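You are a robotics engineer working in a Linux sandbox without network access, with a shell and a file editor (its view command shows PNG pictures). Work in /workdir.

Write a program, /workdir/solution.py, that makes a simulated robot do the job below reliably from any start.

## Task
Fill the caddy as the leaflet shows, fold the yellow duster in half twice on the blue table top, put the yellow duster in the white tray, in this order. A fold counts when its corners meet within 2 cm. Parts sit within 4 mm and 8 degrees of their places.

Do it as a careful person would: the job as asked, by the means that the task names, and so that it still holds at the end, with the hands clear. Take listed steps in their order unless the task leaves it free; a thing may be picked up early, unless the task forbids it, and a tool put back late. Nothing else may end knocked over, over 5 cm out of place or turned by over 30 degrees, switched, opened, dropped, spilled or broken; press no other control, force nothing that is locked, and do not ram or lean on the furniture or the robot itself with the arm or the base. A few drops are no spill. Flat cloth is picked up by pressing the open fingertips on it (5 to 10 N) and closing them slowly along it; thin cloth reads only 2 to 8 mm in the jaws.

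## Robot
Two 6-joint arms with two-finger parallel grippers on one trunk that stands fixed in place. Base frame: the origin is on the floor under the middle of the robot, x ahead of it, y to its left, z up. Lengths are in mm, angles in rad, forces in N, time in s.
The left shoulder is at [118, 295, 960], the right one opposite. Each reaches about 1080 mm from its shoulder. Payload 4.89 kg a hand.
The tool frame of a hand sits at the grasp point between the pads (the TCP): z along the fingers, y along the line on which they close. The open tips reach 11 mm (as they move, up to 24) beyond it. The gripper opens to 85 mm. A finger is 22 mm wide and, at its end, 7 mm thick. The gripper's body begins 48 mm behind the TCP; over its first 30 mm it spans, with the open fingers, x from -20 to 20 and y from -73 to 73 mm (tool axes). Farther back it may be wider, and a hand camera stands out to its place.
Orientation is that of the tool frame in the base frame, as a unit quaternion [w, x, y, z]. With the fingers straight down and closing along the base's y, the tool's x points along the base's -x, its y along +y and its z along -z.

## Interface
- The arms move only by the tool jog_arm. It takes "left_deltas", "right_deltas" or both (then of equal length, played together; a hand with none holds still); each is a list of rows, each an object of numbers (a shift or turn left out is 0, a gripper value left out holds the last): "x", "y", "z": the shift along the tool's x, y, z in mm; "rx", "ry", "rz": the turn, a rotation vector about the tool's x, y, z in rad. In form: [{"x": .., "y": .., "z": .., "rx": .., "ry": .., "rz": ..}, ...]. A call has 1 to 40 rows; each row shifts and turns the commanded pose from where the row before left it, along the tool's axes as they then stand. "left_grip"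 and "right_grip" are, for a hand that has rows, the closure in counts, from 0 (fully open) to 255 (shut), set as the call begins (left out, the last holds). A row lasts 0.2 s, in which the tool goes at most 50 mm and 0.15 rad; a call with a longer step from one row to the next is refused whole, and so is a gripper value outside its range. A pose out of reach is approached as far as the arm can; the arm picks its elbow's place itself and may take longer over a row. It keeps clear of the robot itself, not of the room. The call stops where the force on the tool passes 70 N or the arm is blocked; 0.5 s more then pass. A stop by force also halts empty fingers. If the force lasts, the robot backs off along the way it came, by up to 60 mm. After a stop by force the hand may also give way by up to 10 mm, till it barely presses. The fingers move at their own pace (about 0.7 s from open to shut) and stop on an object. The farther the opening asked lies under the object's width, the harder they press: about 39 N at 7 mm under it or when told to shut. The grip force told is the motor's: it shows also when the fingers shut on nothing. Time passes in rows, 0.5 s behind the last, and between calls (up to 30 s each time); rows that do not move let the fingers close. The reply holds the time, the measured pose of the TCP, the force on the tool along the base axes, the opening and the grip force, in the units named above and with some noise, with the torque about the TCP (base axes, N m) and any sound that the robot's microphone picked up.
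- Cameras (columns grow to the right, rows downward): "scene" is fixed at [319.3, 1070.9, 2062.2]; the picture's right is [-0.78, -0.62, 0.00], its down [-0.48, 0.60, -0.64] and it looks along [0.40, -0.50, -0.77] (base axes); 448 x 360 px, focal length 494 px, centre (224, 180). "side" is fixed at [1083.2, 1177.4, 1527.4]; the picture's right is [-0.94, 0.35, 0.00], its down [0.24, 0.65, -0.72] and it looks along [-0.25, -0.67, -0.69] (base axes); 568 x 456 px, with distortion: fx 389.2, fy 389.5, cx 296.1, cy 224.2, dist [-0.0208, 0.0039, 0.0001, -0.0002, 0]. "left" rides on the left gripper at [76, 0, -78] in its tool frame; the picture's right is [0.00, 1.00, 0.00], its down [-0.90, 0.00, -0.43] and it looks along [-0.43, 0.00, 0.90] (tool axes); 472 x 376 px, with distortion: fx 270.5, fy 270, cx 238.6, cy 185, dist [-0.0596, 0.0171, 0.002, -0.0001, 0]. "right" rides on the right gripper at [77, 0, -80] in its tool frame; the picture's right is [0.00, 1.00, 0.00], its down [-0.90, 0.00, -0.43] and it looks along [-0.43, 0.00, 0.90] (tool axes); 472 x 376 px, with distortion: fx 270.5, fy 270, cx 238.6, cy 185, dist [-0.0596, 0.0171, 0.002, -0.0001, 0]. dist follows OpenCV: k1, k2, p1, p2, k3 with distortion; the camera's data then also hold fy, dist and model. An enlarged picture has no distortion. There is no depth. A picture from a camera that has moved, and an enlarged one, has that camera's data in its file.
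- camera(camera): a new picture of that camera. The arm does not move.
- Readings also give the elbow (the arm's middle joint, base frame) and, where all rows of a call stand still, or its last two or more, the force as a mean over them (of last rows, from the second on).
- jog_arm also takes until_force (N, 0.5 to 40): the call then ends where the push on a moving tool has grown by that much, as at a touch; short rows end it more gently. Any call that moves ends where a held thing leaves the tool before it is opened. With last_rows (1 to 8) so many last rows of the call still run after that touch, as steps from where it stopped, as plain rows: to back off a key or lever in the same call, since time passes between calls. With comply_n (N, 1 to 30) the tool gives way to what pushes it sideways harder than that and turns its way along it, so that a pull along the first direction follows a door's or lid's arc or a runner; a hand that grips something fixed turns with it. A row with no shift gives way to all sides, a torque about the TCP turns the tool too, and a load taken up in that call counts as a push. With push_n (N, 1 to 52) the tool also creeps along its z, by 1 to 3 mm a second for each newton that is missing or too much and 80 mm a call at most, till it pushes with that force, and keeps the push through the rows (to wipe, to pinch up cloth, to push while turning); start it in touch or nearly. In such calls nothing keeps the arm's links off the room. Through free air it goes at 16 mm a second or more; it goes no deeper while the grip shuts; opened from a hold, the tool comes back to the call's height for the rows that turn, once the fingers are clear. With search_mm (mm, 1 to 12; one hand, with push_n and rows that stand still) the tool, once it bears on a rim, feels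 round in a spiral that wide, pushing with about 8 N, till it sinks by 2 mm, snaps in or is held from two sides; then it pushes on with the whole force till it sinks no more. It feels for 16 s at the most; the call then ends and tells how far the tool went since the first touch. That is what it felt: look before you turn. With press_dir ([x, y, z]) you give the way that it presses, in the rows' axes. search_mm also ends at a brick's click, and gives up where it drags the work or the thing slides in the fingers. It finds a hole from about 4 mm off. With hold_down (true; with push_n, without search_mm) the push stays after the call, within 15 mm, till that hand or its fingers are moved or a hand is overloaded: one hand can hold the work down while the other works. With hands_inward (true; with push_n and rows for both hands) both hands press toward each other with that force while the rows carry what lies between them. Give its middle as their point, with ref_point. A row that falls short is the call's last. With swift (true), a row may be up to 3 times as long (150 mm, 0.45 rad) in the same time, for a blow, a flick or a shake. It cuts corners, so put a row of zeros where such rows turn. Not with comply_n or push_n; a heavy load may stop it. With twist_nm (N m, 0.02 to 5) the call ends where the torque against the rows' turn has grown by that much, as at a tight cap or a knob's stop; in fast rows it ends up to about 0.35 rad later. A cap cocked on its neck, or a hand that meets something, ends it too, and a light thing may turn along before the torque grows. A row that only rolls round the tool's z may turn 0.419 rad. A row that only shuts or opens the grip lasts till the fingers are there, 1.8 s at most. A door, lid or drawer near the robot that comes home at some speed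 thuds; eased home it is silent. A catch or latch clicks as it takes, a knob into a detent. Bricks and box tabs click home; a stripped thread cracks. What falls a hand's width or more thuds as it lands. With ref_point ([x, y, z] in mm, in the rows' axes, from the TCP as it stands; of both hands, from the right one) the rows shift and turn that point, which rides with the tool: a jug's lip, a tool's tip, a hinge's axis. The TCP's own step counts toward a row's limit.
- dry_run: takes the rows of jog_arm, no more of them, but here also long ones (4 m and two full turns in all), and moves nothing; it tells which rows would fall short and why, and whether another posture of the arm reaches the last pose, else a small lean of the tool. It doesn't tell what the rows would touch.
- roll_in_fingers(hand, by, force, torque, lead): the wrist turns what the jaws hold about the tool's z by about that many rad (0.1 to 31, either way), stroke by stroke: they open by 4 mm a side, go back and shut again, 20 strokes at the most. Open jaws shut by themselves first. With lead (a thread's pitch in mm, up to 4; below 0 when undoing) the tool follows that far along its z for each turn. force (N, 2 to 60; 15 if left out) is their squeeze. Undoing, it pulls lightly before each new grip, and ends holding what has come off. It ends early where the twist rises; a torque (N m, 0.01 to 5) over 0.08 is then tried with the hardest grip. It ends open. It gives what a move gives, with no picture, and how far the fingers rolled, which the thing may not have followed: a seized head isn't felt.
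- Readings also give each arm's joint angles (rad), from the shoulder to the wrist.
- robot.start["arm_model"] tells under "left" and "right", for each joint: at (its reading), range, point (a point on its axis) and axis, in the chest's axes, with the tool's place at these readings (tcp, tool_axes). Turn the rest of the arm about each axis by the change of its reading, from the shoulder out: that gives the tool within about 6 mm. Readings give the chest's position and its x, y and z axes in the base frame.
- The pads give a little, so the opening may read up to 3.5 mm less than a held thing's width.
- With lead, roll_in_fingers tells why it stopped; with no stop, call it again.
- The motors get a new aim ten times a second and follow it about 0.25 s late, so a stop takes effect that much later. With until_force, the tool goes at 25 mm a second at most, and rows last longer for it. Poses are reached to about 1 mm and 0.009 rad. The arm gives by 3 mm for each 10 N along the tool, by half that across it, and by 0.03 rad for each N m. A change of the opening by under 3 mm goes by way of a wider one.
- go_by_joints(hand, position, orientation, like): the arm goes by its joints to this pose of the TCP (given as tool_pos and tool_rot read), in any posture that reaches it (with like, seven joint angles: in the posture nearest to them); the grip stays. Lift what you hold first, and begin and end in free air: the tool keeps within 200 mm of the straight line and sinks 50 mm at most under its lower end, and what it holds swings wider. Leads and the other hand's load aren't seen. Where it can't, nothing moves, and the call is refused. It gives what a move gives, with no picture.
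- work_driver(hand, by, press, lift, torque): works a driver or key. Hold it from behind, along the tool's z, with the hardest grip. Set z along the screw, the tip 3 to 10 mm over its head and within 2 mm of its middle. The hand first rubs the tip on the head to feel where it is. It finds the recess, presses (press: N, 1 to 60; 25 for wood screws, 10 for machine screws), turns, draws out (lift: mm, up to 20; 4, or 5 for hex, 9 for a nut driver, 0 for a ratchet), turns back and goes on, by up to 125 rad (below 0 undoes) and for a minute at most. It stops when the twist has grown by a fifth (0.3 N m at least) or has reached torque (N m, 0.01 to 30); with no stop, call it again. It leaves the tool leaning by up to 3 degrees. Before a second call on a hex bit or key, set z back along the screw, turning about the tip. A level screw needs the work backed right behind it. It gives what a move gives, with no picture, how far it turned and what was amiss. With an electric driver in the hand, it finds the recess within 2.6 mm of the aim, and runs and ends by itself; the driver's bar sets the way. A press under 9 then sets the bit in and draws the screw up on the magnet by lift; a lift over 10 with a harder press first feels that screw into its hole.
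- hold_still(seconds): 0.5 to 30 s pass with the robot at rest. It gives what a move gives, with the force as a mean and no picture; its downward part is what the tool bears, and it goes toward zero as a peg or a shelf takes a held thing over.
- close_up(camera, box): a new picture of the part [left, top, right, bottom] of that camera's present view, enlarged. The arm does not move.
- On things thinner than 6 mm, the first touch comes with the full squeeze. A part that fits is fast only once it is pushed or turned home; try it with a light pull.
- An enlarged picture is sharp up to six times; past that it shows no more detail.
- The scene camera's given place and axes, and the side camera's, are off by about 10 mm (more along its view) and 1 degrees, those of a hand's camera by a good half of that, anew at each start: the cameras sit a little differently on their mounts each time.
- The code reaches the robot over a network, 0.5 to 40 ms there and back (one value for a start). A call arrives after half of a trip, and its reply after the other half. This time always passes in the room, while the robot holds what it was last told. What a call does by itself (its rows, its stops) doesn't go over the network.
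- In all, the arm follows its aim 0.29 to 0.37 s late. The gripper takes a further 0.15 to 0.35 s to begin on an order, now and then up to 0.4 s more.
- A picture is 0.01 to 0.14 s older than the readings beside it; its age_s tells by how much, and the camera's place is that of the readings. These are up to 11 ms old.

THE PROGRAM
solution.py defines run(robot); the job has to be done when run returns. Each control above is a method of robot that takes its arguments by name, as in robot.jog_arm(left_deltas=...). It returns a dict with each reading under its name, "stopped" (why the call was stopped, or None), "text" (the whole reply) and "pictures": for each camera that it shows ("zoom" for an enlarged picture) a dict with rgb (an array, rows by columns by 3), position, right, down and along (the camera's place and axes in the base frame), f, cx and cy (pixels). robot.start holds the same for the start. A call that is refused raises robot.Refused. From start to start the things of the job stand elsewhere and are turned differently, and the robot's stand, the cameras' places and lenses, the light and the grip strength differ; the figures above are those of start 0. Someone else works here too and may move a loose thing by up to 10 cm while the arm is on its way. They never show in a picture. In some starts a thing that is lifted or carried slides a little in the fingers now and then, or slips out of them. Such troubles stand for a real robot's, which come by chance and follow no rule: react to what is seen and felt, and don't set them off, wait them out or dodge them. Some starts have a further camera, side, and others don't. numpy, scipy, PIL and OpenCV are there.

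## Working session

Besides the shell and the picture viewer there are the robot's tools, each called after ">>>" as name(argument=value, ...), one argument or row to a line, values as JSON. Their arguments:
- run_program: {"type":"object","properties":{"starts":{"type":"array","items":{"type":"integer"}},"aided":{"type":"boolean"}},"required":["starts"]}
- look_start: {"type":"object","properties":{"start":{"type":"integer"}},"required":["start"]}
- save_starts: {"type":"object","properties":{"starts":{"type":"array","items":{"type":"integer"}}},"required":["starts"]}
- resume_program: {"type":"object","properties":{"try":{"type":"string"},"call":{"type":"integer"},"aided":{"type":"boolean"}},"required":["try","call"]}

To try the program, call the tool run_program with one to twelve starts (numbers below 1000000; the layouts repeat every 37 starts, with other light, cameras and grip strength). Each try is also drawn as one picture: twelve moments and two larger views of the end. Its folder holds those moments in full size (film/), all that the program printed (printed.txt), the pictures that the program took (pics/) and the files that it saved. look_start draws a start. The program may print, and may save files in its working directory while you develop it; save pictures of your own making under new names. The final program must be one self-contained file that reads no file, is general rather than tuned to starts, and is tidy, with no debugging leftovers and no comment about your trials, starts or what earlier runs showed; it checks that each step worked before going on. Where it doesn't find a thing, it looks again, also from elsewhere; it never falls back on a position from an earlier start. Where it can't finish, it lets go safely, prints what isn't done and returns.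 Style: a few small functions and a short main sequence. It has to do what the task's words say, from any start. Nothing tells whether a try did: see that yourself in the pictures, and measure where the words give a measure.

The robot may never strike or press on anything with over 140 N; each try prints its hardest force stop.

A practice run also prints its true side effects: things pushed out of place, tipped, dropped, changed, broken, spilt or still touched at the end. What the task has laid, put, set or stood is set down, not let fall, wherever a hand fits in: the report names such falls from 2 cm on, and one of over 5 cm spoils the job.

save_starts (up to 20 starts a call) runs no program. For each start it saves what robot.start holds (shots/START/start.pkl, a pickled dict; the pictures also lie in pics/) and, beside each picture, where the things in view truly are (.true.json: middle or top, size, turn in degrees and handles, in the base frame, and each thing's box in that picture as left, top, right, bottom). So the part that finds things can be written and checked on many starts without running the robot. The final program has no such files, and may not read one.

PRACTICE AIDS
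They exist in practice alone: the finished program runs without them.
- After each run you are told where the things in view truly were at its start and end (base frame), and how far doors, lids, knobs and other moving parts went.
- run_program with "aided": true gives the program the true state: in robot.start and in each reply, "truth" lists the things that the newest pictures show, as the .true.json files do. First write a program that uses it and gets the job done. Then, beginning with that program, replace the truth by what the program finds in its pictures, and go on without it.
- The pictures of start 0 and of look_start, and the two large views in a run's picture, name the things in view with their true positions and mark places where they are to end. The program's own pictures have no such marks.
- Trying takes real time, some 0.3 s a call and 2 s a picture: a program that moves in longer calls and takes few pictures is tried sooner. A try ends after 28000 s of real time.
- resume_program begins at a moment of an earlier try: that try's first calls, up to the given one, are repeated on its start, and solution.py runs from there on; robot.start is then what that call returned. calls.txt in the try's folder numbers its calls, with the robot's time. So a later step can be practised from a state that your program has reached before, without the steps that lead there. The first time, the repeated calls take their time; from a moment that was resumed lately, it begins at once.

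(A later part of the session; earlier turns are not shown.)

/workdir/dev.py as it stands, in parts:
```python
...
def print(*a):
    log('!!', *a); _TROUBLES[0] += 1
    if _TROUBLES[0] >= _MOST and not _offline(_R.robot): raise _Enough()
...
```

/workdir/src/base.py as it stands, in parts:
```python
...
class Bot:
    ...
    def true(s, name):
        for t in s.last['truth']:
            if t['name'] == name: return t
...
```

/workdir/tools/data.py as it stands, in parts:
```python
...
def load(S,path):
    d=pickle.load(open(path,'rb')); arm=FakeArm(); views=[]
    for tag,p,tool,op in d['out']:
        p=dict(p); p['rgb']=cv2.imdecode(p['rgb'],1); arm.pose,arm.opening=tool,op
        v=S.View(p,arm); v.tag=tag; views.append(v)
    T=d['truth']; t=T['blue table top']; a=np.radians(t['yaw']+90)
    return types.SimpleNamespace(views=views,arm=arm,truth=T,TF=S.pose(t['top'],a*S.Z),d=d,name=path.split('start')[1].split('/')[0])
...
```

```bash
cd /workdir
cat src/87_lanes.py src/88_outline.py; python3 tools/calls.py 037_6 88 108; ls runs/037_start6 runs/037_start6/film
```

```text
# ---------------------------------------------------------------- where to lay cloth
# A lane is a pose on the table along whose x axis the hands draw the cloth that trails behind them.
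# A profile lists for each step the x and z in the lane, and how far the palms tip forward.

DUSTER = 328
FROM_A_CORNER = [(-220, 460, 0), (-90, 395, 0), (45, 295, 0), (165, 155, 0), (222, 10, 0)]
FROM_THE_DIAGONAL = [(-290, 255, 0), (-290, 235, 0), (-220, 190, 0), (-108, 100, 0), (0, 10, 0)]


def over_the_edge(length, end):
    """The profile that lets cloth of this length hang free in front of the table and draws it over the edge."""
    return [(-55, length + 40, 0), (-55, 50, 0), (10, 38, 0.3), (end / 2, 25, 0.5), (end, 12, 0.6)]


def as_a_sheet(end):
    """The profile that draws the open duster over the table's edge, and then strokes its held edge forward."""
    return [(-55, DUSTER + 5, 0), (-55, 50, 0), (10, 40, 0), (end - 50, 33, 0), (end, 8, 0), (end + 20, 5, 0), (end + 40, 36, 0)]


def find_bay(room):
    """The lane from the table's front edge, near the board, in which the open duster finds room."""
    points = room.chart.points
    bad = 2 * room.on(points, "board") + 3 * room.on(points, "tray") + 4 * ~room.on(points, "table")
    bad = ndimage.gaussian_filter(bad + 10.0 * (room.on(points, "caddy") | room.clutter), 3)
    patch = grid(np.linspace(30, DUSTER + 20, 12), np.linspace(-1, 1, 61) * (DUSTER / 2 + 10), [0])
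    poses = room.table @ pose(grid([-TABLE_HALF[0]], np.arange(-400, 400, 4), [0]))
    costs = room.chart.read(bad, carry(poses, patch)).mean(axis=1) + norm(at(poses) - at(room.board)) / 2000
    return poses[costs.argmin()]


def diagonal(room, side):
    """The lane through the middle of the bay that heads for its far corner on this side."""
    return room.bay @ pose((DUSTER / 2 + 22) * X, side * np.pi / 4 * Z)


def stops_of(lane, profile):
    return carry(lane, np.insert(np.array(profile)[:, :2], 1, 0, axis=1))


def trailing(start, lane):
    """The two ways on which one hand lifts the cloth by a corner, turns that corner ahead and lays it out behind."""
    stops, turn = stops_of(lane, FROM_A_CORNER), wrapped(bearing(axis(lane, 1)) - start[0, 3])
    lift = [start, np.c_[start[:, :2], stops[0, 2] - 100, start[:, 3:]]]
    return [lift + [steps_at(stop[None], start[:, 3] + by) for stop in stops] for by in (turn, turn - 2 * np.pi * np.sign(turn))]


def laying(start, span, lane, side, profile):
    """The way on which two hands lift the cloth, part to this span, turn square to the lane and follow the profile."""
    middle, line = start[:, :3].mean(axis=0), bearing(start[0, :3] - start[1, :3])
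    stops, turn = stops_of(lane, profile), wrapped(bearing(side * axis(lane, 1)) - line)
    top, closing = np.r_[middle[:2], stops[0, 2]], start[:, 3]
    way = [start + (0, 0, rise, 0, 0) for rise in (0, 60, top[2] - middle[2])]
    way += [steps_at(pair(top + t * (stops[0] - top), line + t * turn, span), closing + t * turn) for t in (0, 0.5)]
    forward = heading(closing + turn) @ axis(lane, 0)
    return np.array(way + [steps_at(pair(stop, line + turn, span), closing + turn, tilt * forward)
                           for stop, (_, _, tilt) in zip(stops, profile)])


# ---------------------------------------------------------------- seeing the duster

class Duster:
    """What the duster's outline tells: its sharp tips, the four-cornered shape nearest to it, and how it is folded."""

    def __init__(self, outline):
        self.outline, self.middle = outline, outline.mean(axis=0)
        self.share = cv2.contourArea(np.float32(outline[:, :2])) / DUSTER ** 2
        back, ahead = (np.array([unit(np.roll(outline, way * k, axis=0) - outline) for k in (6, 18)]) for way in (1, -1))
        angles = np.arctan2(np.cross(ahead, back)[..., 2], dot(ahead, back)) % (2 * np.pi)
        blunt = (0.7, 0.3) @ angles
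        tips = (blunt == ndimage.minimum_filter1d(blunt, 31, mode="wrap")) & (blunt < 2.6)
        self.tips, self.bluntness = outline[tips], np.maximum(blunt[tips] - 1.8, 0)
        self.outward = -unit(back[1] + ahead[1])[tips]
        self.corners = self.four_corners()
        self.sides = norm(np.roll(self.corners, -1, axis=0) - self.corners)
        rim = np.concatenate([spaced(a, b, 1.5) for a, b in zip(self.corners, np.roll(self.corners, -1, axis=0))])
        self.cuts = cKDTree(outline).query(self.corners)[0]
        self.ragged = max(cKDTree(rim).query(outline)[0].max(), self.cuts.max())

    def four_corners(self):
        """Where the lines meet that fit the middles of the outline's four sides."""
        middle, size, angle = cv2.minAreaRect(np.float32(self.outline[:, :2]))
        self.size = np.sort(size)
        T = pose(np.r_[middle, self.middle[2]], np.radians(angle) * Z)
        own, lines = local(T, self.outline) / np.r_[size, 2] * 2, []
        for normal in (-Y, X, Y, -X):
            side = self.outline[own @ normal > 1.3 * np.abs(own @ np.cross(Z, normal)), :2]
            dx, dy, x, y = cv2.fitLine(np.float32(side), cv2.DIST_L1, 0, 0.01, 0.01).ravel() if len(side) > 1 else np.zeros(4)
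            lines.append(np.cross((x, y, 1), (x + dx, y + dy, 1.0)))
        crossings = np.cross(np.roll(lines, 1, axis=0), lines)
        if np.abs(crossings[:, 2]).min() < 0.7:
            return box(T, np.divide(size, 2), 0)[[0, 4, 6, 2]]
        return crossings / crossings[:, 2:] * (1, 1, self.middle[2])

    def legs(self):
        """If the duster lies folded on its diagonal: each end of that fold, its width, and the corner to which its edge runs."""
        hull = self.outline[cv2.convexHull(np.float32(self.outline[:, :2]), returnPoints=False)[:, 0]]
        ends = max(permutations(hull, 2), key=lambda ends: norm(ends[0] - ends[1]))
        legs = []
        for end, other in permutations(ends) if norm(ends[0] - ends[1]) > 390 and 0.42 < self.share < 0.62 else ():
            rays = self.outline - end
            edge = unit(min(rays[np.abs(norm(rays) - DUSTER) < 40], key=lambda ray: unit(ray) @ (other - end)))
            length = (rays @ edge)[norm(np.cross(rays, edge)) < 5].max()
            if edge @ unit(other - end) < 0.87:
                near = rays[norm(rays) < 45]
                legs.append((end, norm(near[:, None] - near).max(), end + length * edge))
        return legs

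    def lies_folded(self, times):
        """Whether the outline is that of the duster folded in half so many times, with its corners together."""
        wanted = DUSTER / np.array(((1, 1), (2, 1), (2, 2))[times])
        return self.ragged < 14 and np.all(self.size < wanted * 1.04 + 5) and np.all(np.sort(self.sides)[::2] > wanted - 12)


def see_duster(arms, room, sky, near, height=2):
    """The duster as it shows from right above. Where it is not near the spot, the table is searched."""
    park(arms[1])
    chart = Chart(shifted(room.table, height * Z), TABLE_HALF + 10, 1)
    for spot in (near, *carry(room.table, grid([-100], [-350, 0, 350], [0]))):
        yellow, width = np.zeros(chart.shape), None
        for _ in range(2):
            go_to_look(arms[0], room.table, spot - 45 * axis(room.table, 0), (15, 0, 470), sky=sky)
            view = snap(arms[0], spot if width else None, width)
            share, seen = chart.share([view], duster_pixels)
            yellow = np.where(seen > 0.9, share, yellow)
            patch = next(blobs(yellow > 0.5), None)
            if patch is None:
                break
            spot = chart.points[patch].mean(axis=0)
            width = 2 * norm(chart.points[patch] - spot).max() + 40
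        else:
            cells = max(cv2.findContours(np.uint8(patch), cv2.RETR_EXTERNAL, cv2.CHAIN_APPROX_NONE)[0], key=len)[:, 0]
            return Duster(ndimage.gaussian_filter1d(chart.points[cells[:, 1], cells[:, 0]], 1, axis=0, mode="wrap"))
    raise Trouble("the duster was not found")
88 176.4 {'right': 2, 'left': 2}  l tip[-267.6   78.4   31.1] w41.8 g0 F[0.1 0.7 0.3] r tip[-245.9 -189.5   30.7] w42.3 g0 F[-0.3 -0.2  0.4] 
89 178.7 {'right': 9, 'until_force': 4}  r tip[-246.7 -190.     2.8] w42.3 g0 F[ 0.1 -1.   0.9] stopped in row 9 (right h
90 180.7 {'left': 8, 'until_force': 4}  l tip[-267.3   78.4    4. ] w42.4 g0 F[0.2 1.  0.2] stopped in row 8 (left ha
91 187.3 {'right': 6, 'left': 6, 'right_grip': 255, 'left_grip': 255, 'push_n': 7}  l tip[-266.6   76.8    3.3] w3.7 g8 F[-2.8 -2.6  6.7] r tip[-246.2 -189.3    2.1] w3.1 g6 F[1.1 1.8 7.5] 
92 188.6 {'right': 3, 'left': 3, 'right_grip': 255, 'left_grip': 255}  l tip[-267.1   78.    11.4] w3.7 g8 F[-0.6 -2.  -0.7] r tip[-245.7 -189.5   12.2] w3.0 g5 F[ 2.5  1.5 -0.1] 
93 191.6 {'right': 12, 'left': 12}  l tip[-269.1   78.4  334.9] w3.7 g8 F[-2.1 -2.1  0. ] r tip[-245.8 -190.5  333.1] w3.0 g6 F[ 0.5  1.9 -0.1] 
94 192.7 {'right': 5, 'left': 5, 'until_force': 2.5}  l tip[-267.5   81.   335.8] w3.7 g7 F[ 0.4 -0.3 -1. ] r tip[-246.4 -192.   332.5] w0.5 g0 F[ 0.2  0.3 -0.2] stopped in row 3 (left ha
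95 193.7 {'right': 2, 'left': 2}  l tip[-265.3   68.4  335.9] w3.7 g8 F[ 0.9  0.  -0.2] r tip[-248.1 -180.5  333.4] w0.5 g0 F[-0.1  0.   0. ] 
96 199.9 {'right': 28, 'left': 28}  l tip[-168.7   82.8   13.4] w3.7 g7 F[-0.5  0.   0.1] r tip[-169.1 -163.6    8.6] w0.5 g0 F[0.1 0.8 0.2] 
97 201.2 {'right': 1, 'left': 1, 'right_grip': 201, 'left_grip': 201}  l tip[-168.9   82.9   13.5] w18.5 g0 F[-0.3 -0.8  0.4] r tip[-169.1 -163.5    8.9] w17.6 g0 F[ 0.4 -0.3 -1. ] 
98 203.0 {'right': 6, 'left': 6}  l tip[-128.3   85.3   40.9] w18.5 g0 F[-0.7 -0.1  0.1] r tip[-130.  -164.8   35.1] w17.6 g0 F[-0.7 -0.5  0.2] 
99 204.4 {'right': 4, 'left': 4}  l tip[-142.7   86.3  101.1] w18.5 g0 F[0.1 0.4 0.1] r tip[-143.3 -171.2   95.2] w17.6 g0 F[-0.2 -0.1 -0.4] 
100 209.0 {'left': 20}  l tip[-938.9  481.8  336.5] w18.5 g0 F[0.7 0.4 0.4] 
102 212.6 {'right': 15, 'right_grip': 0}  r tip[-238.4  -41.9   84.4] w85.3 g0 F[-0.2  0.4 -0.6] 
103 213.8 {'right': 3}  r tip[-240.6  -41.7   42.7] w85.3 g0 F[-0.7  0.1 -0.7] 
104 214.8 {'right': 2}  r tip[-239.3  -39.8   40.8] w85.3 g0 F[ 0.2  0.6 -0.6] 
105 217.4 {'right': 8, 'until_force': 4}  r tip[-238.4  -39.3    0.2] w85.3 g0 F[-0.5 -0.7  0.1] stopped in row 8 (right h
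106 221.4 {'right': 17, 'push_n': 5}  r tip[-53.1 -40.1  -0.1] w85.3 g0 F[-2.6  1.   5.1] 
107 222.2 {'right': 1, 'right_grip': 0}  r tip[-53.1 -40.1  -0.1] w85.3 g0 F[-2.1  1.2  5. ] 
108 223.8 {'right': 5}  r tip[-53.3 -40.3  41.4] w85.3 g0 F[ 0.4  0.  -0.7] 
runs/037_start6:
calls.txt
film
film.png
log.txt
pics
printed.txt
rec.pkl
solution.py
state.pkl

runs/037_start6/film:
00_0s.png
01_27s.png
02_52s.png
03_68s.png
04_93s.png
05_112s.png
06_139s.png
07_164s.png
08_200s.png
09_225s.png
10_265s.png
11_307s.png
```

```bash
cd /workdir; cat src/20_arm.py; python3 tools/calls.py 037_34 67 73; python3 tools/calls.py 037_7 60 65;  python3 tools/calls.py 037_15 115 121
```

```text
# ---------------------------------------------------------------- arms

UPPER_ARM, FOREARM, WRIST_OFFSET, WRIST_LINK, TOOL_LENGTH = 425, 392, 134, 100, 242
REACH = 803
MOST_ROLL = 2.95
FULLY_OPEN = 85


def finger_tip(opening):
    """How far the fingers reach beyond the TCP."""
    return 24 - 13 * (opening / FULLY_OPEN) ** 2.7


def finger_points(opening):
    """Points on the skin of the two fingers and their links (2 x n x 3), in the tool frame."""
    tip, pad = finger_tip(opening), opening / 2
    cuts = np.array([(tip, pad, pad + 7, 11), (tip - 7, pad, pad + 13, 11), (tip - 37, pad, pad + 17, 11),
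                     (tip - 47, 0.8 * pad + 2, pad + 31, 19), (-48, 0, 52 + 0.5 * pad, 20), (-90, 0, 63 + 0.2 * pad, 20)])
    cuts = np.concatenate([np.linspace(a, b, n) for a, b, n in zip(cuts, cuts[1:], (2, 5, 3, 4, 4))])
    across, along = np.array([(a, b) for a, b in grid([-1, -0.5, 0, 0.5, 1], [0, 0.33, 0.67, 1]) if abs(a) == 1 or b % 1 == 0]).T
    z, inner, outer, half = cuts.T[..., None]
    finger = np.stack(np.broadcast_arrays(half * across, inner + along * (outer - inner), z), axis=-1).reshape(-1, 3)
    return np.array([finger, finger * [1, -1, 1]])


HAND_BODY = np.concatenate([
    grid(np.linspace(66, 98, 3), [-14, 0, 14], [-118, -100, -80]),
    grid([-54, -36, 40], [-17, 0, 17], [-124, -103, -82]),
    [np.r_[40 * heading(a)[:2], z] for a, z in grid(np.arange(12) * np.pi / 6, np.arange(-230, -90, 19))]])


class Arm:
    """One arm: its latest readings, its kinematics and its hand camera."""

    def __init__(self, robot, name, readings):
        self.robot, self.name, self.readings = robot, name, readings
        self.side = 1 if name == "left" else -1
        self.shoulder = np.array(robot.start["arm_model"][name]["point"][0]) + robot.start["chest position"]
        self.lens = lens = robot.start["pictures"][name]
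        self.camera_in_tool = np.linalg.inv(self.pose) @ frame(lens["position"], lens["right"], lens["along"])
        self.mount_error, self.balance = np.eye(4), None

    @property
    def pose(self):
        return pose(self.readings[self.name + "_tool_pos"],
                    Rotation.from_quat(np.roll(self.readings[self.name + "_tool_rot"], -1)).as_rotvec())

    @property
    def opening(self):
        return self.readings[self.name + "_grip_width"]

    @property
    def holds(self):
        return self.readings[self.name + "_gripper_force"] > 10 and self.opening > 0.3

    @property
    def force(self):
        return np.array(self.readings[self.name + "_ft_force"])

    @property
    def torque(self):
        return np.array(self.readings[self.name + "_ft_torque"])

    def wrist(self, tcp, z):
        """Normal of the arm's plane, direction of the last wrist link, and that link's inner end."""
        centre = tcp - TOOL_LENGTH * z - self.shoulder
        swing = bearing(centre) + self.side * np.arcsin(np.minimum(1, WRIST_OFFSET / norm(centre[..., :2])))
        normal = heading(swing + np.pi / 2)
        link = unit(np.cross(z, normal))
        return normal, link, centre - WRIST_LINK * link + self.side * WRIST_OFFSET * normal

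    def roll(self, T):
        _, link, _ = self.wrist(at(T), axis(T, 2))
        return np.arctan2(dot(axis(T, 2), np.cross(link, axis(T, 0))), -dot(link, axis(T, 0)))

    def rolled(self, tcp, z, roll):
        """The tool pose with this position, finger direction and angle of the last joint."""
        _, link, _ = self.wrist(tcp, z)
        return frame(tcp, np.sin(roll)[..., None] * np.cross(z, link) - np.cos(roll)[..., None] * link, z)

    def reaches(self, T):
        normal, _, inner = self.wrist(at(T), axis(T, 2))
        outward = dot(inner, np.cross(normal, Z))
        return (norm(inner) < REACH) & (outward > 120) & (np.abs(self.roll(T)) < MOST_ROLL)

    def links(self, T):
        """Centres of balls of about 50 mm radius that fill the wrist and the forearm."""
        normal, link, inner = self.wrist(at(T), axis(T, 2))
        span = np.minimum(norm(inner), UPPER_ARM + FOREARM - 1)[..., None]
        ahead = (UPPER_ARM ** 2 - FOREARM ** 2 + span ** 2) / (2 * span)
        elbow = ahead * unit(inner) + np.sqrt(UPPER_ARM ** 2 - ahead ** 2) * np.cross(unit(inner), normal)
        joint = inner - self.side * WRIST_OFFSET * normal
        balls = [joint + s * link for s in (0, 50, 100)] + [inner + self.side * s * normal for s in (-80, -35, 15)]
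        balls += [inner + t * (elbow - inner) for t in np.linspace(0.12, 1, 8)]
        return np.stack(balls, axis=-2) + self.shoulder

    def between(self, A, B, count):
        """Poses from A to B on a straight line, with the last joint turning evenly within its range."""
        t = np.arange(1, count + 1) / count
        blend = lambda a, b: a + np.multiply.outer(t, b - a)
        return self.rolled(blend(at(A), at(B)), unit(blend(axis(A, 2), axis(B, 2))), blend(self.roll(A), self.roll(B)))

    def rows_needed(self, A, B, speed):
        turns = Rotation.from_matrix(np.r_[[A], self.between(A, B, 20)][:, :3, :3])
        fastest = 20 * (turns[:-1].inv() * turns[1:]).magnitude().max()
        return int(max(norm(at(B) - at(A)) / (0.2 * speed), fastest / 0.135)) + 1

    def within_reach(self, T):
        """The pose, drawn toward the shoulder as far as it takes to reach it."""
        poses = shifted(T, np.outer(np.arange(0, 200, 5), level(self.shoulder - at(T))))
        return poses[np.argmax(self.reaches(poses))]

    def go(self, *path, **options):
        return move({self: path}, **options)

    def settle_at(self, T, **options):
        """Go to T and trim away what is left of the error."""
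        for _ in range(3):
            self.go(T, **options)
            error = step_between(self.pose, T)
            if norm(error[:3]) < 0.6 and norm(error[3:]) < 0.007:
                break

    def grip(self, opening, **options):
        jog({self: [np.zeros(6)] * options.pop("rows", 1)}, opening=opening, **options)


def as_deltas(rows, first=0):
    """Up to 40 rows of each arm, in the form that the robot takes."""
    return {arm.name + "_deltas": [dict(zip(("x", "y", "z", "rx", "ry", "rz"), map(float, step)))
                                   for step in steps[first:first + 40]] for arm, steps in rows.items()}


def jog(rows, opening=None, **options):
    """Play rows of steps on one or both arms. True if the call ended at a touch that was asked for."""
    first = next(iter(rows))
    for start in range(0, len(rows[first]), 40):
        grips = {arm.name + "_grip": int(np.clip(255 - 3 * opening, 0, 255)) for arm in rows} if opening is not None else {}
        try:
            first.readings.update(first.robot.jog_arm(**as_deltas(rows, start), **(grips if start == 0 else {}), **options))
        except first.robot.Refused as refusal:
            raise Trouble(f"a move was refused: {refusal}")
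        stop = first.readings["stopped"]
        if stop and "as much as was asked" not in stop and ("search_mm" not in options or "left the tool" in stop):
            raise Trouble(f"a move {stop}")
        if stop:
            return True
    return False


def rows_along(paths, speed=None):
    """Rows that take one or both arms through equally many poses in step: at this speed, or else three to a pose."""
    trail = {arm: [arm.pose] for arm in paths}
    for goals in zip(*paths.values()):
        count = max(arm.rows_needed(trail[arm][-1], goal, speed) for arm, goal in zip(paths, goals)) if speed else 3
        for arm, goal in zip(paths, goals):
            trail[arm] += list(arm.between(trail[arm][-1], goal, count))
    return {arm: [step_between(A, B) for A, B in zip(poses, poses[1:])] for arm, poses in trail.items()}


def move(paths, speed=200, **options):
    rows = rows_along(paths, speed)
    if "until_force" not in options:
        rows = {arm: r + [np.zeros(6)] for arm, r in rows.items()}
    touched = jog(rows, **options)
    if not touched and any(norm(at(arm.pose) - at(path[-1])) > 20 for arm, path in paths.items()):
        raise Trouble("a move fell short")
    return touched


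def can_move(paths):
    """Whether the robot's own dry run finds the paths free."""
    robot = next(iter(paths)).robot
    try:
        return "fall short" not in robot.dry_run(**as_deltas(rows_along(paths)))["text"]
    except robot.Refused:
        return False
67 128.1 {'left': 6, 'right': 6, 'left_grip': 255, 'right_grip': 255, 'push_n': 7}  l tip[-219.3   20.7    1.4] w2.9 g9 F[-0.2 -0.8  6.1] r tip[-72.1 -89.    3.8] w2.8 g25 F[1.  0.2 7.5] 
68 129.3 {'left': 3, 'right': 3, 'left_grip': 255, 'right_grip': 255}  l tip[-219.4   20.8    9.8] w2.9 g9 F[ 0.7 -0.1  0.4] r tip[-73.3 -89.1  11.4] w2.8 g25 F[0.  0.4 0.5] 
69 131.8 {'left': 9, 'right': 9}  l tip[-221.    20.6  256.1] w2.9 g9 F[ 0.1 -0.6 -0.7] r tip[-73.5 -90.9 256.7] w2.8 g25 F[-1.  -0.6 -0.8] 
70 138.0 {'left': 28, 'right': 28, 'until_force': 2.5}  l tip[-307.3   89.   252.4] w2.9 g10 F[0.6 0.  0.2] r tip[  17.8 -153.2  256.8] w2.8 g25 F[-0.3  0.7 -0.2] 
71 139.1 {'left': 2, 'right': 2}  l tip[-308.2   87.9  255.5] w2.9 g10 F[ 0.5 -0.2 -0.3] r tip[  15.1 -155.1  257.4] w2.8 g25 F[ 0.3  0.1 -0.4] 
72 147.6 {'left': 39, 'right': 39}  l tip[ 16.1 104.3   9.2] w2.3 g10 F[-0.3  0.   0. ] r tip[-267.2 -178.9    8.2] w2.8 g24 F[-0.2  0.7  0.3] 
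73 149.0 {'left': 1, 'right': 1, 'left_grip': 129, 'right_grip': 129}  l tip[ 16.9 105.1  11.3] w42.2 g0 F[ 0.2  0.1 -0.4] r tip[-267.2 -178.9   10.1] w42.3 g0 F[-0.2  0.5 -0.1] 
60 113.5 {'left': 6, 'right': 6, 'left_grip': 255, 'right_grip': 255, 'push_n': 7}  l tip[-223.6   16.4    2.1] w2.6 g6 F[ 0.  -0.9  6.7] r tip[-76.8 -93.3   5. ] w2.4 g33 F[-1.7 -0.8  7.9] 
61 114.8 {'left': 3, 'right': 3, 'left_grip': 255, 'right_grip': 255}  l tip[-224.1   17.7    9.7] w2.6 g6 F[-0.2  0.7  0.9] r tip[-77.2 -93.3  13.2] w1.9 g32 F[ 1.1  0.1 -0.7] 
62 117.2 {'left': 9, 'right': 9}  l tip[-225.3   17.2  253.9] w2.6 g5 F[ 0.8 -0.3 -0.4] r tip[-76.9 -93.6 253.3] w1.9 g33 F[-0.9  0.3 -0.3] 
63 123.5 {'left': 28, 'right': 28, 'until_force': 2.5}  l tip[-312.4   83.7  255.5] w2.6 g5 F[ 0.  -0.6 -0.2] r tip[  10.7 -161.8  259.8] w1.9 g33 F[ 0.5 -0.4 -0.3] 
64 124.6 {'left': 2, 'right': 2}  l tip[-312.5   83.8  254.6] w2.6 g6 F[ 0.5 -0.3  0. ] r tip[  10.9 -159.7  257.2] w1.9 g33 F[-0.1 -0.2 -0.5] 
65 133.2 {'left': 39, 'right': 39}  l tip[ 16.6 103.5   9.4] w2.6 g6 F[-0.3 -0.2 -0.6] r tip[-267.2 -184.     9.7] w1.8 g32 F[-0.6 -0.2  0. ] 
115 230.2 {'left': 6, 'right': 6, 'left_grip': 255, 'right_grip': 255, 'push_n': 7}  l tip[ 44.9 112.8   3. ] w2.5 g34 F[-1.5 -1.1  5.8] r tip[-240.5   93.8    5.4] w1.2 g35 F[-1.1 -0.3  7.9] 
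116 231.4 {'left': 3, 'right': 3, 'left_grip': 255, 'right_grip': 255}  l tip[ 44.7 112.9  10.1] w2.1 g35 F[-0.3  0.4 -0.1] r tip[-239.7   92.8   12.9] w1.2 g35 F[ 0.3 -0.3  0.2] 
117 234.8 {'left': 14, 'right': 14}  l tip[ 38.3 111.  336. ] w2.1 g35 F[ 0.4  0.4 -0.3] r tip[-251.1   98.4  333.5] w0.7 g35 F[ 0.  -0.3  0. ] 
118 235.8 {'left': 2, 'right': 2, 'until_force': 2.5}  l tip[ 35.7 112.9 334.6] w2.1 g34 F[ 0.  -0.5  0.3] r tip[-246.5   98.6  334.2] w0.7 g35 F[-0.9 -0.3  0.7] 
119 236.8 {'left': 2, 'right': 2}  l tip[ 35.7 112.7 334.7] w2.1 g35 F[-0.1  0.3 -0.6] r tip[-246.5   98.5  334. ] w0.7 g35 F[ 0.1 -0.7 -0.7] 
120 238.1 {'left': 40, 'right': 40}  l tip[-14.6 121.2 330.1] w2.1 g35 F[ 1.5  0.4 -1.9] r tip[-270.2   49.9  328.7] w0.2 g27 F[ 1.  -0.4 -1.3] stopped in row 4 (right h
121 239.9 {'right': 1, 'right_grip': 135}  r tip[-272.5   50.   333.1] w40.1 g0 F[-0.3  0.2  0.4] 
```

```bash
cd /workdir; grep -h -A0 "GAPS\|SPREAD" runs/03[456]_start*/log.txt /dev/null | wc -l; for f in runs/03[456]_start*/log.txt; do grep -H "GAPS\|SPREAD\|way fold" $f | sed 's/runs.//; s/_start/_/; s/.log.txt: *[0-9]*//; s/lean.*//' ; done | cut -c1-150; python3 - <<'E'
import json,glob,numpy as np
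for n in range(37):
    f=glob.glob(f'/workdir/shots/{n}/pics/*scene*.true.json')
    if not f: continue
    t=json.load(open(f[0])); t=t if isinstance(t,list) else t.get('things',t)
    d={x['name']:x for x in t}
    tr=[v for k,v in d.items() if 'tray' in k][0]; tb=[v for k,v in d.items() if 'table' in k][0]
    print(n, round((tr['yaw']-tb['yaw']+45)%90-45), end='; ')
E
```

```text
43
035_15 #124  way fold lr [-129,78 -122,-201] [-125,102 -125,-174] 
035_15 #144 SEE 0.48 [165. 339.] rag 18  [-262,125,1 -256,-205,4 -243,-215,3 -252,111,6] GAPS 16 17 
035_15 #167 SEE 0.35 [150. 357.] rag 21  [-3,99,25 -292,-40,4 -305,-48,1 -18,84,8] GAPS 14 27 
035_20 #178  way fold lr [14,-21 -275,-23] [-125,123 -125,-163] 
035_20 #198 SEE 0.49 [167. 336.] rag 5  [-261,150,13 -262,-185,3 -263,-184,1 -259,149,1] GAPS 2 12 
035_22 #146  way fold lr [-121,117 -116,-168] [-125,113 -125,-169] 
035_22 #166 SEE 0.51 [168. 337.] rag 5  F1 [-261,138,1 -259,136,3 -263,-198,11 -261,-192,9] GAPS 3 6 
035_22 #167  way fold lr [-123,-29 -242,-29] [-125,30 -125,-86] 
035_22 #187 SEE 0.26 [168. 174.] rag 9  F2 [-256,-116,5 -253,-111,11 -246,-125,1 -255,-113,3] SPREAD 18 
036_10 #146  way fold lr [31,-46 -254,-55] [-125,101 -125,-181] 
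036_10 #168 SEE 0.49 [168. 335.] rag 9  F1 [-262,117,3 -264,119,1 -250,-218,0 -242,-214,12] GAPS 3 14 
036_10 #169  way fold lr [-121,-42 -238,-48] [-125,17 -125,-97] 
036_10 #190 SEE 0.25 [168. 169.] rag 4  F2 [-251,-131,6 -254,-129,6 -254,-131,4 -251,-129,2] SPREAD 5 
036_10 #217 SEE 0.27 [175. 177.] rag 15  [-85,-516,4 -96,-512,13 -105,-512,12 -120,-500,4] SPREAD 38 
036_10 #227 SEE 0.28 [177. 179.] rag 15  [-85,-516,4 -96,-512,13 -105,-512,12 -120,-500,4] SPREAD 38 
036_20 #146  way fold lr [-127,122 -122,-163] [-125,121 -125,-161] 
036_20 #171 SEE 0.46 [155. 338.] rag 9  [-264,146,6 -258,-176,1 -251,-192,1 -262,139,1] GAPS 8 17 
036_22 #149  way fold lr [-132,109 -119,-176] [-125,113 -125,-169] 
036_22 #171 SEE 0.49 [167. 337.] rag 8  [-261,130,3 -258,-197,2 -249,-207,5 -262,129,2] GAPS 1 13 
036_22 #194 SEE 0.48 [165. 357.] rag 27  [-88,174,11 -322,-52,0 -332,-67,-5 -105,172,11] GAPS 17 18 
036_22 #217 SEE 0.48 [166. 345.] rag 26  [-92,150,7 -322,-69,1 -332,-82,-4 -112,165,11] GAPS 17 25 
036_4 #173  way fold rl [1,-34 -287,-35] [-125,-179 -125,107] 
036_4 #194 SEE 0.50 [167. 334.] rag 10  F1 [-263,-201,6 -264,-199,1 -247,137,1 -254,125,1] GAPS 5 14 
036_4 #195  way fold rl [-119,-37 -237,-32] [-145,-94 -145,22] 
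036_4 #218 SEE 0.25 [168. 171.] rag 7  F2 [-281,49,7 -278,49,3 -278,45,1 -259,55,4] SPREAD 23 
036_4 #245 SEE 0.30 [171. 288.] rag 98  [-144,-325,8 -318,-458,-2 -274,-479,4 -188,-358,19] GAPS 49 55 
036_4 #255 SEE 0.31 [174. 270.] rag 83  [-144,-325,8 -318,-458,-2 -274,-479,4 -188,-358,19] GAPS 49 55 
036_7 #124  way fold lr [-113,85 -121,-192] [-125,101 -125,-173] 
036_7 #146 SEE 0.47 [157. 348.] rag 21  [-245,139,1 -262,-191,1 -240,-214,3 -257,116,1] GAPS 25 32 
036_7 #173 SEE 0.36 [161. 331.] rag 44  [34,147,6 -176,28,1 -134,-8,1 13,126,1] GAPS 30 55 
036_9 #183  way fold rl [26,-43 -256,-51] [-125,-180 -125,100] 
036_9 #208 SEE 0.49 [166. 339.] rag 12  F1 [-262,-202,7 -262,-198,1 -242,137,1 -247,129,4] GAPS 7 9 
036_9 #209  way fold rl [-121,-39 -236,-34] [-145,-96 -145,16] 
036_9 #234 SEE 0.25 [167. 167.] rag 6  F2 [-284,43,9 -281,40,3 -281,43,1 -263,49,1] SPREAD 22 
036_9 #261 SEE 0.25 [170. 174.] rag 10  F2 [-143,-308,16 -163,-325,12 -160,-318,9 -156,-312,5] SPREAD 26 
0 -30; 1 5; 2 7; 3 -26; 4 -18; 5 25; 6 -33; 7 -4; 8 -24; 9 -8; 10 7; 11 -25; 12 8; 13 25; 14 -3; 15 10; 16 12; 17 6; 18 28; 19 -3; 20 -29; 21 -36; 22 3; 23 -22; 24 -25; 25 -7; 26 29; 27 -14; 28 -13; 29 36; 30 1; 31 -15; 32 -35; 33 -26; 34 8; 35 34; 36 -7; 
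```

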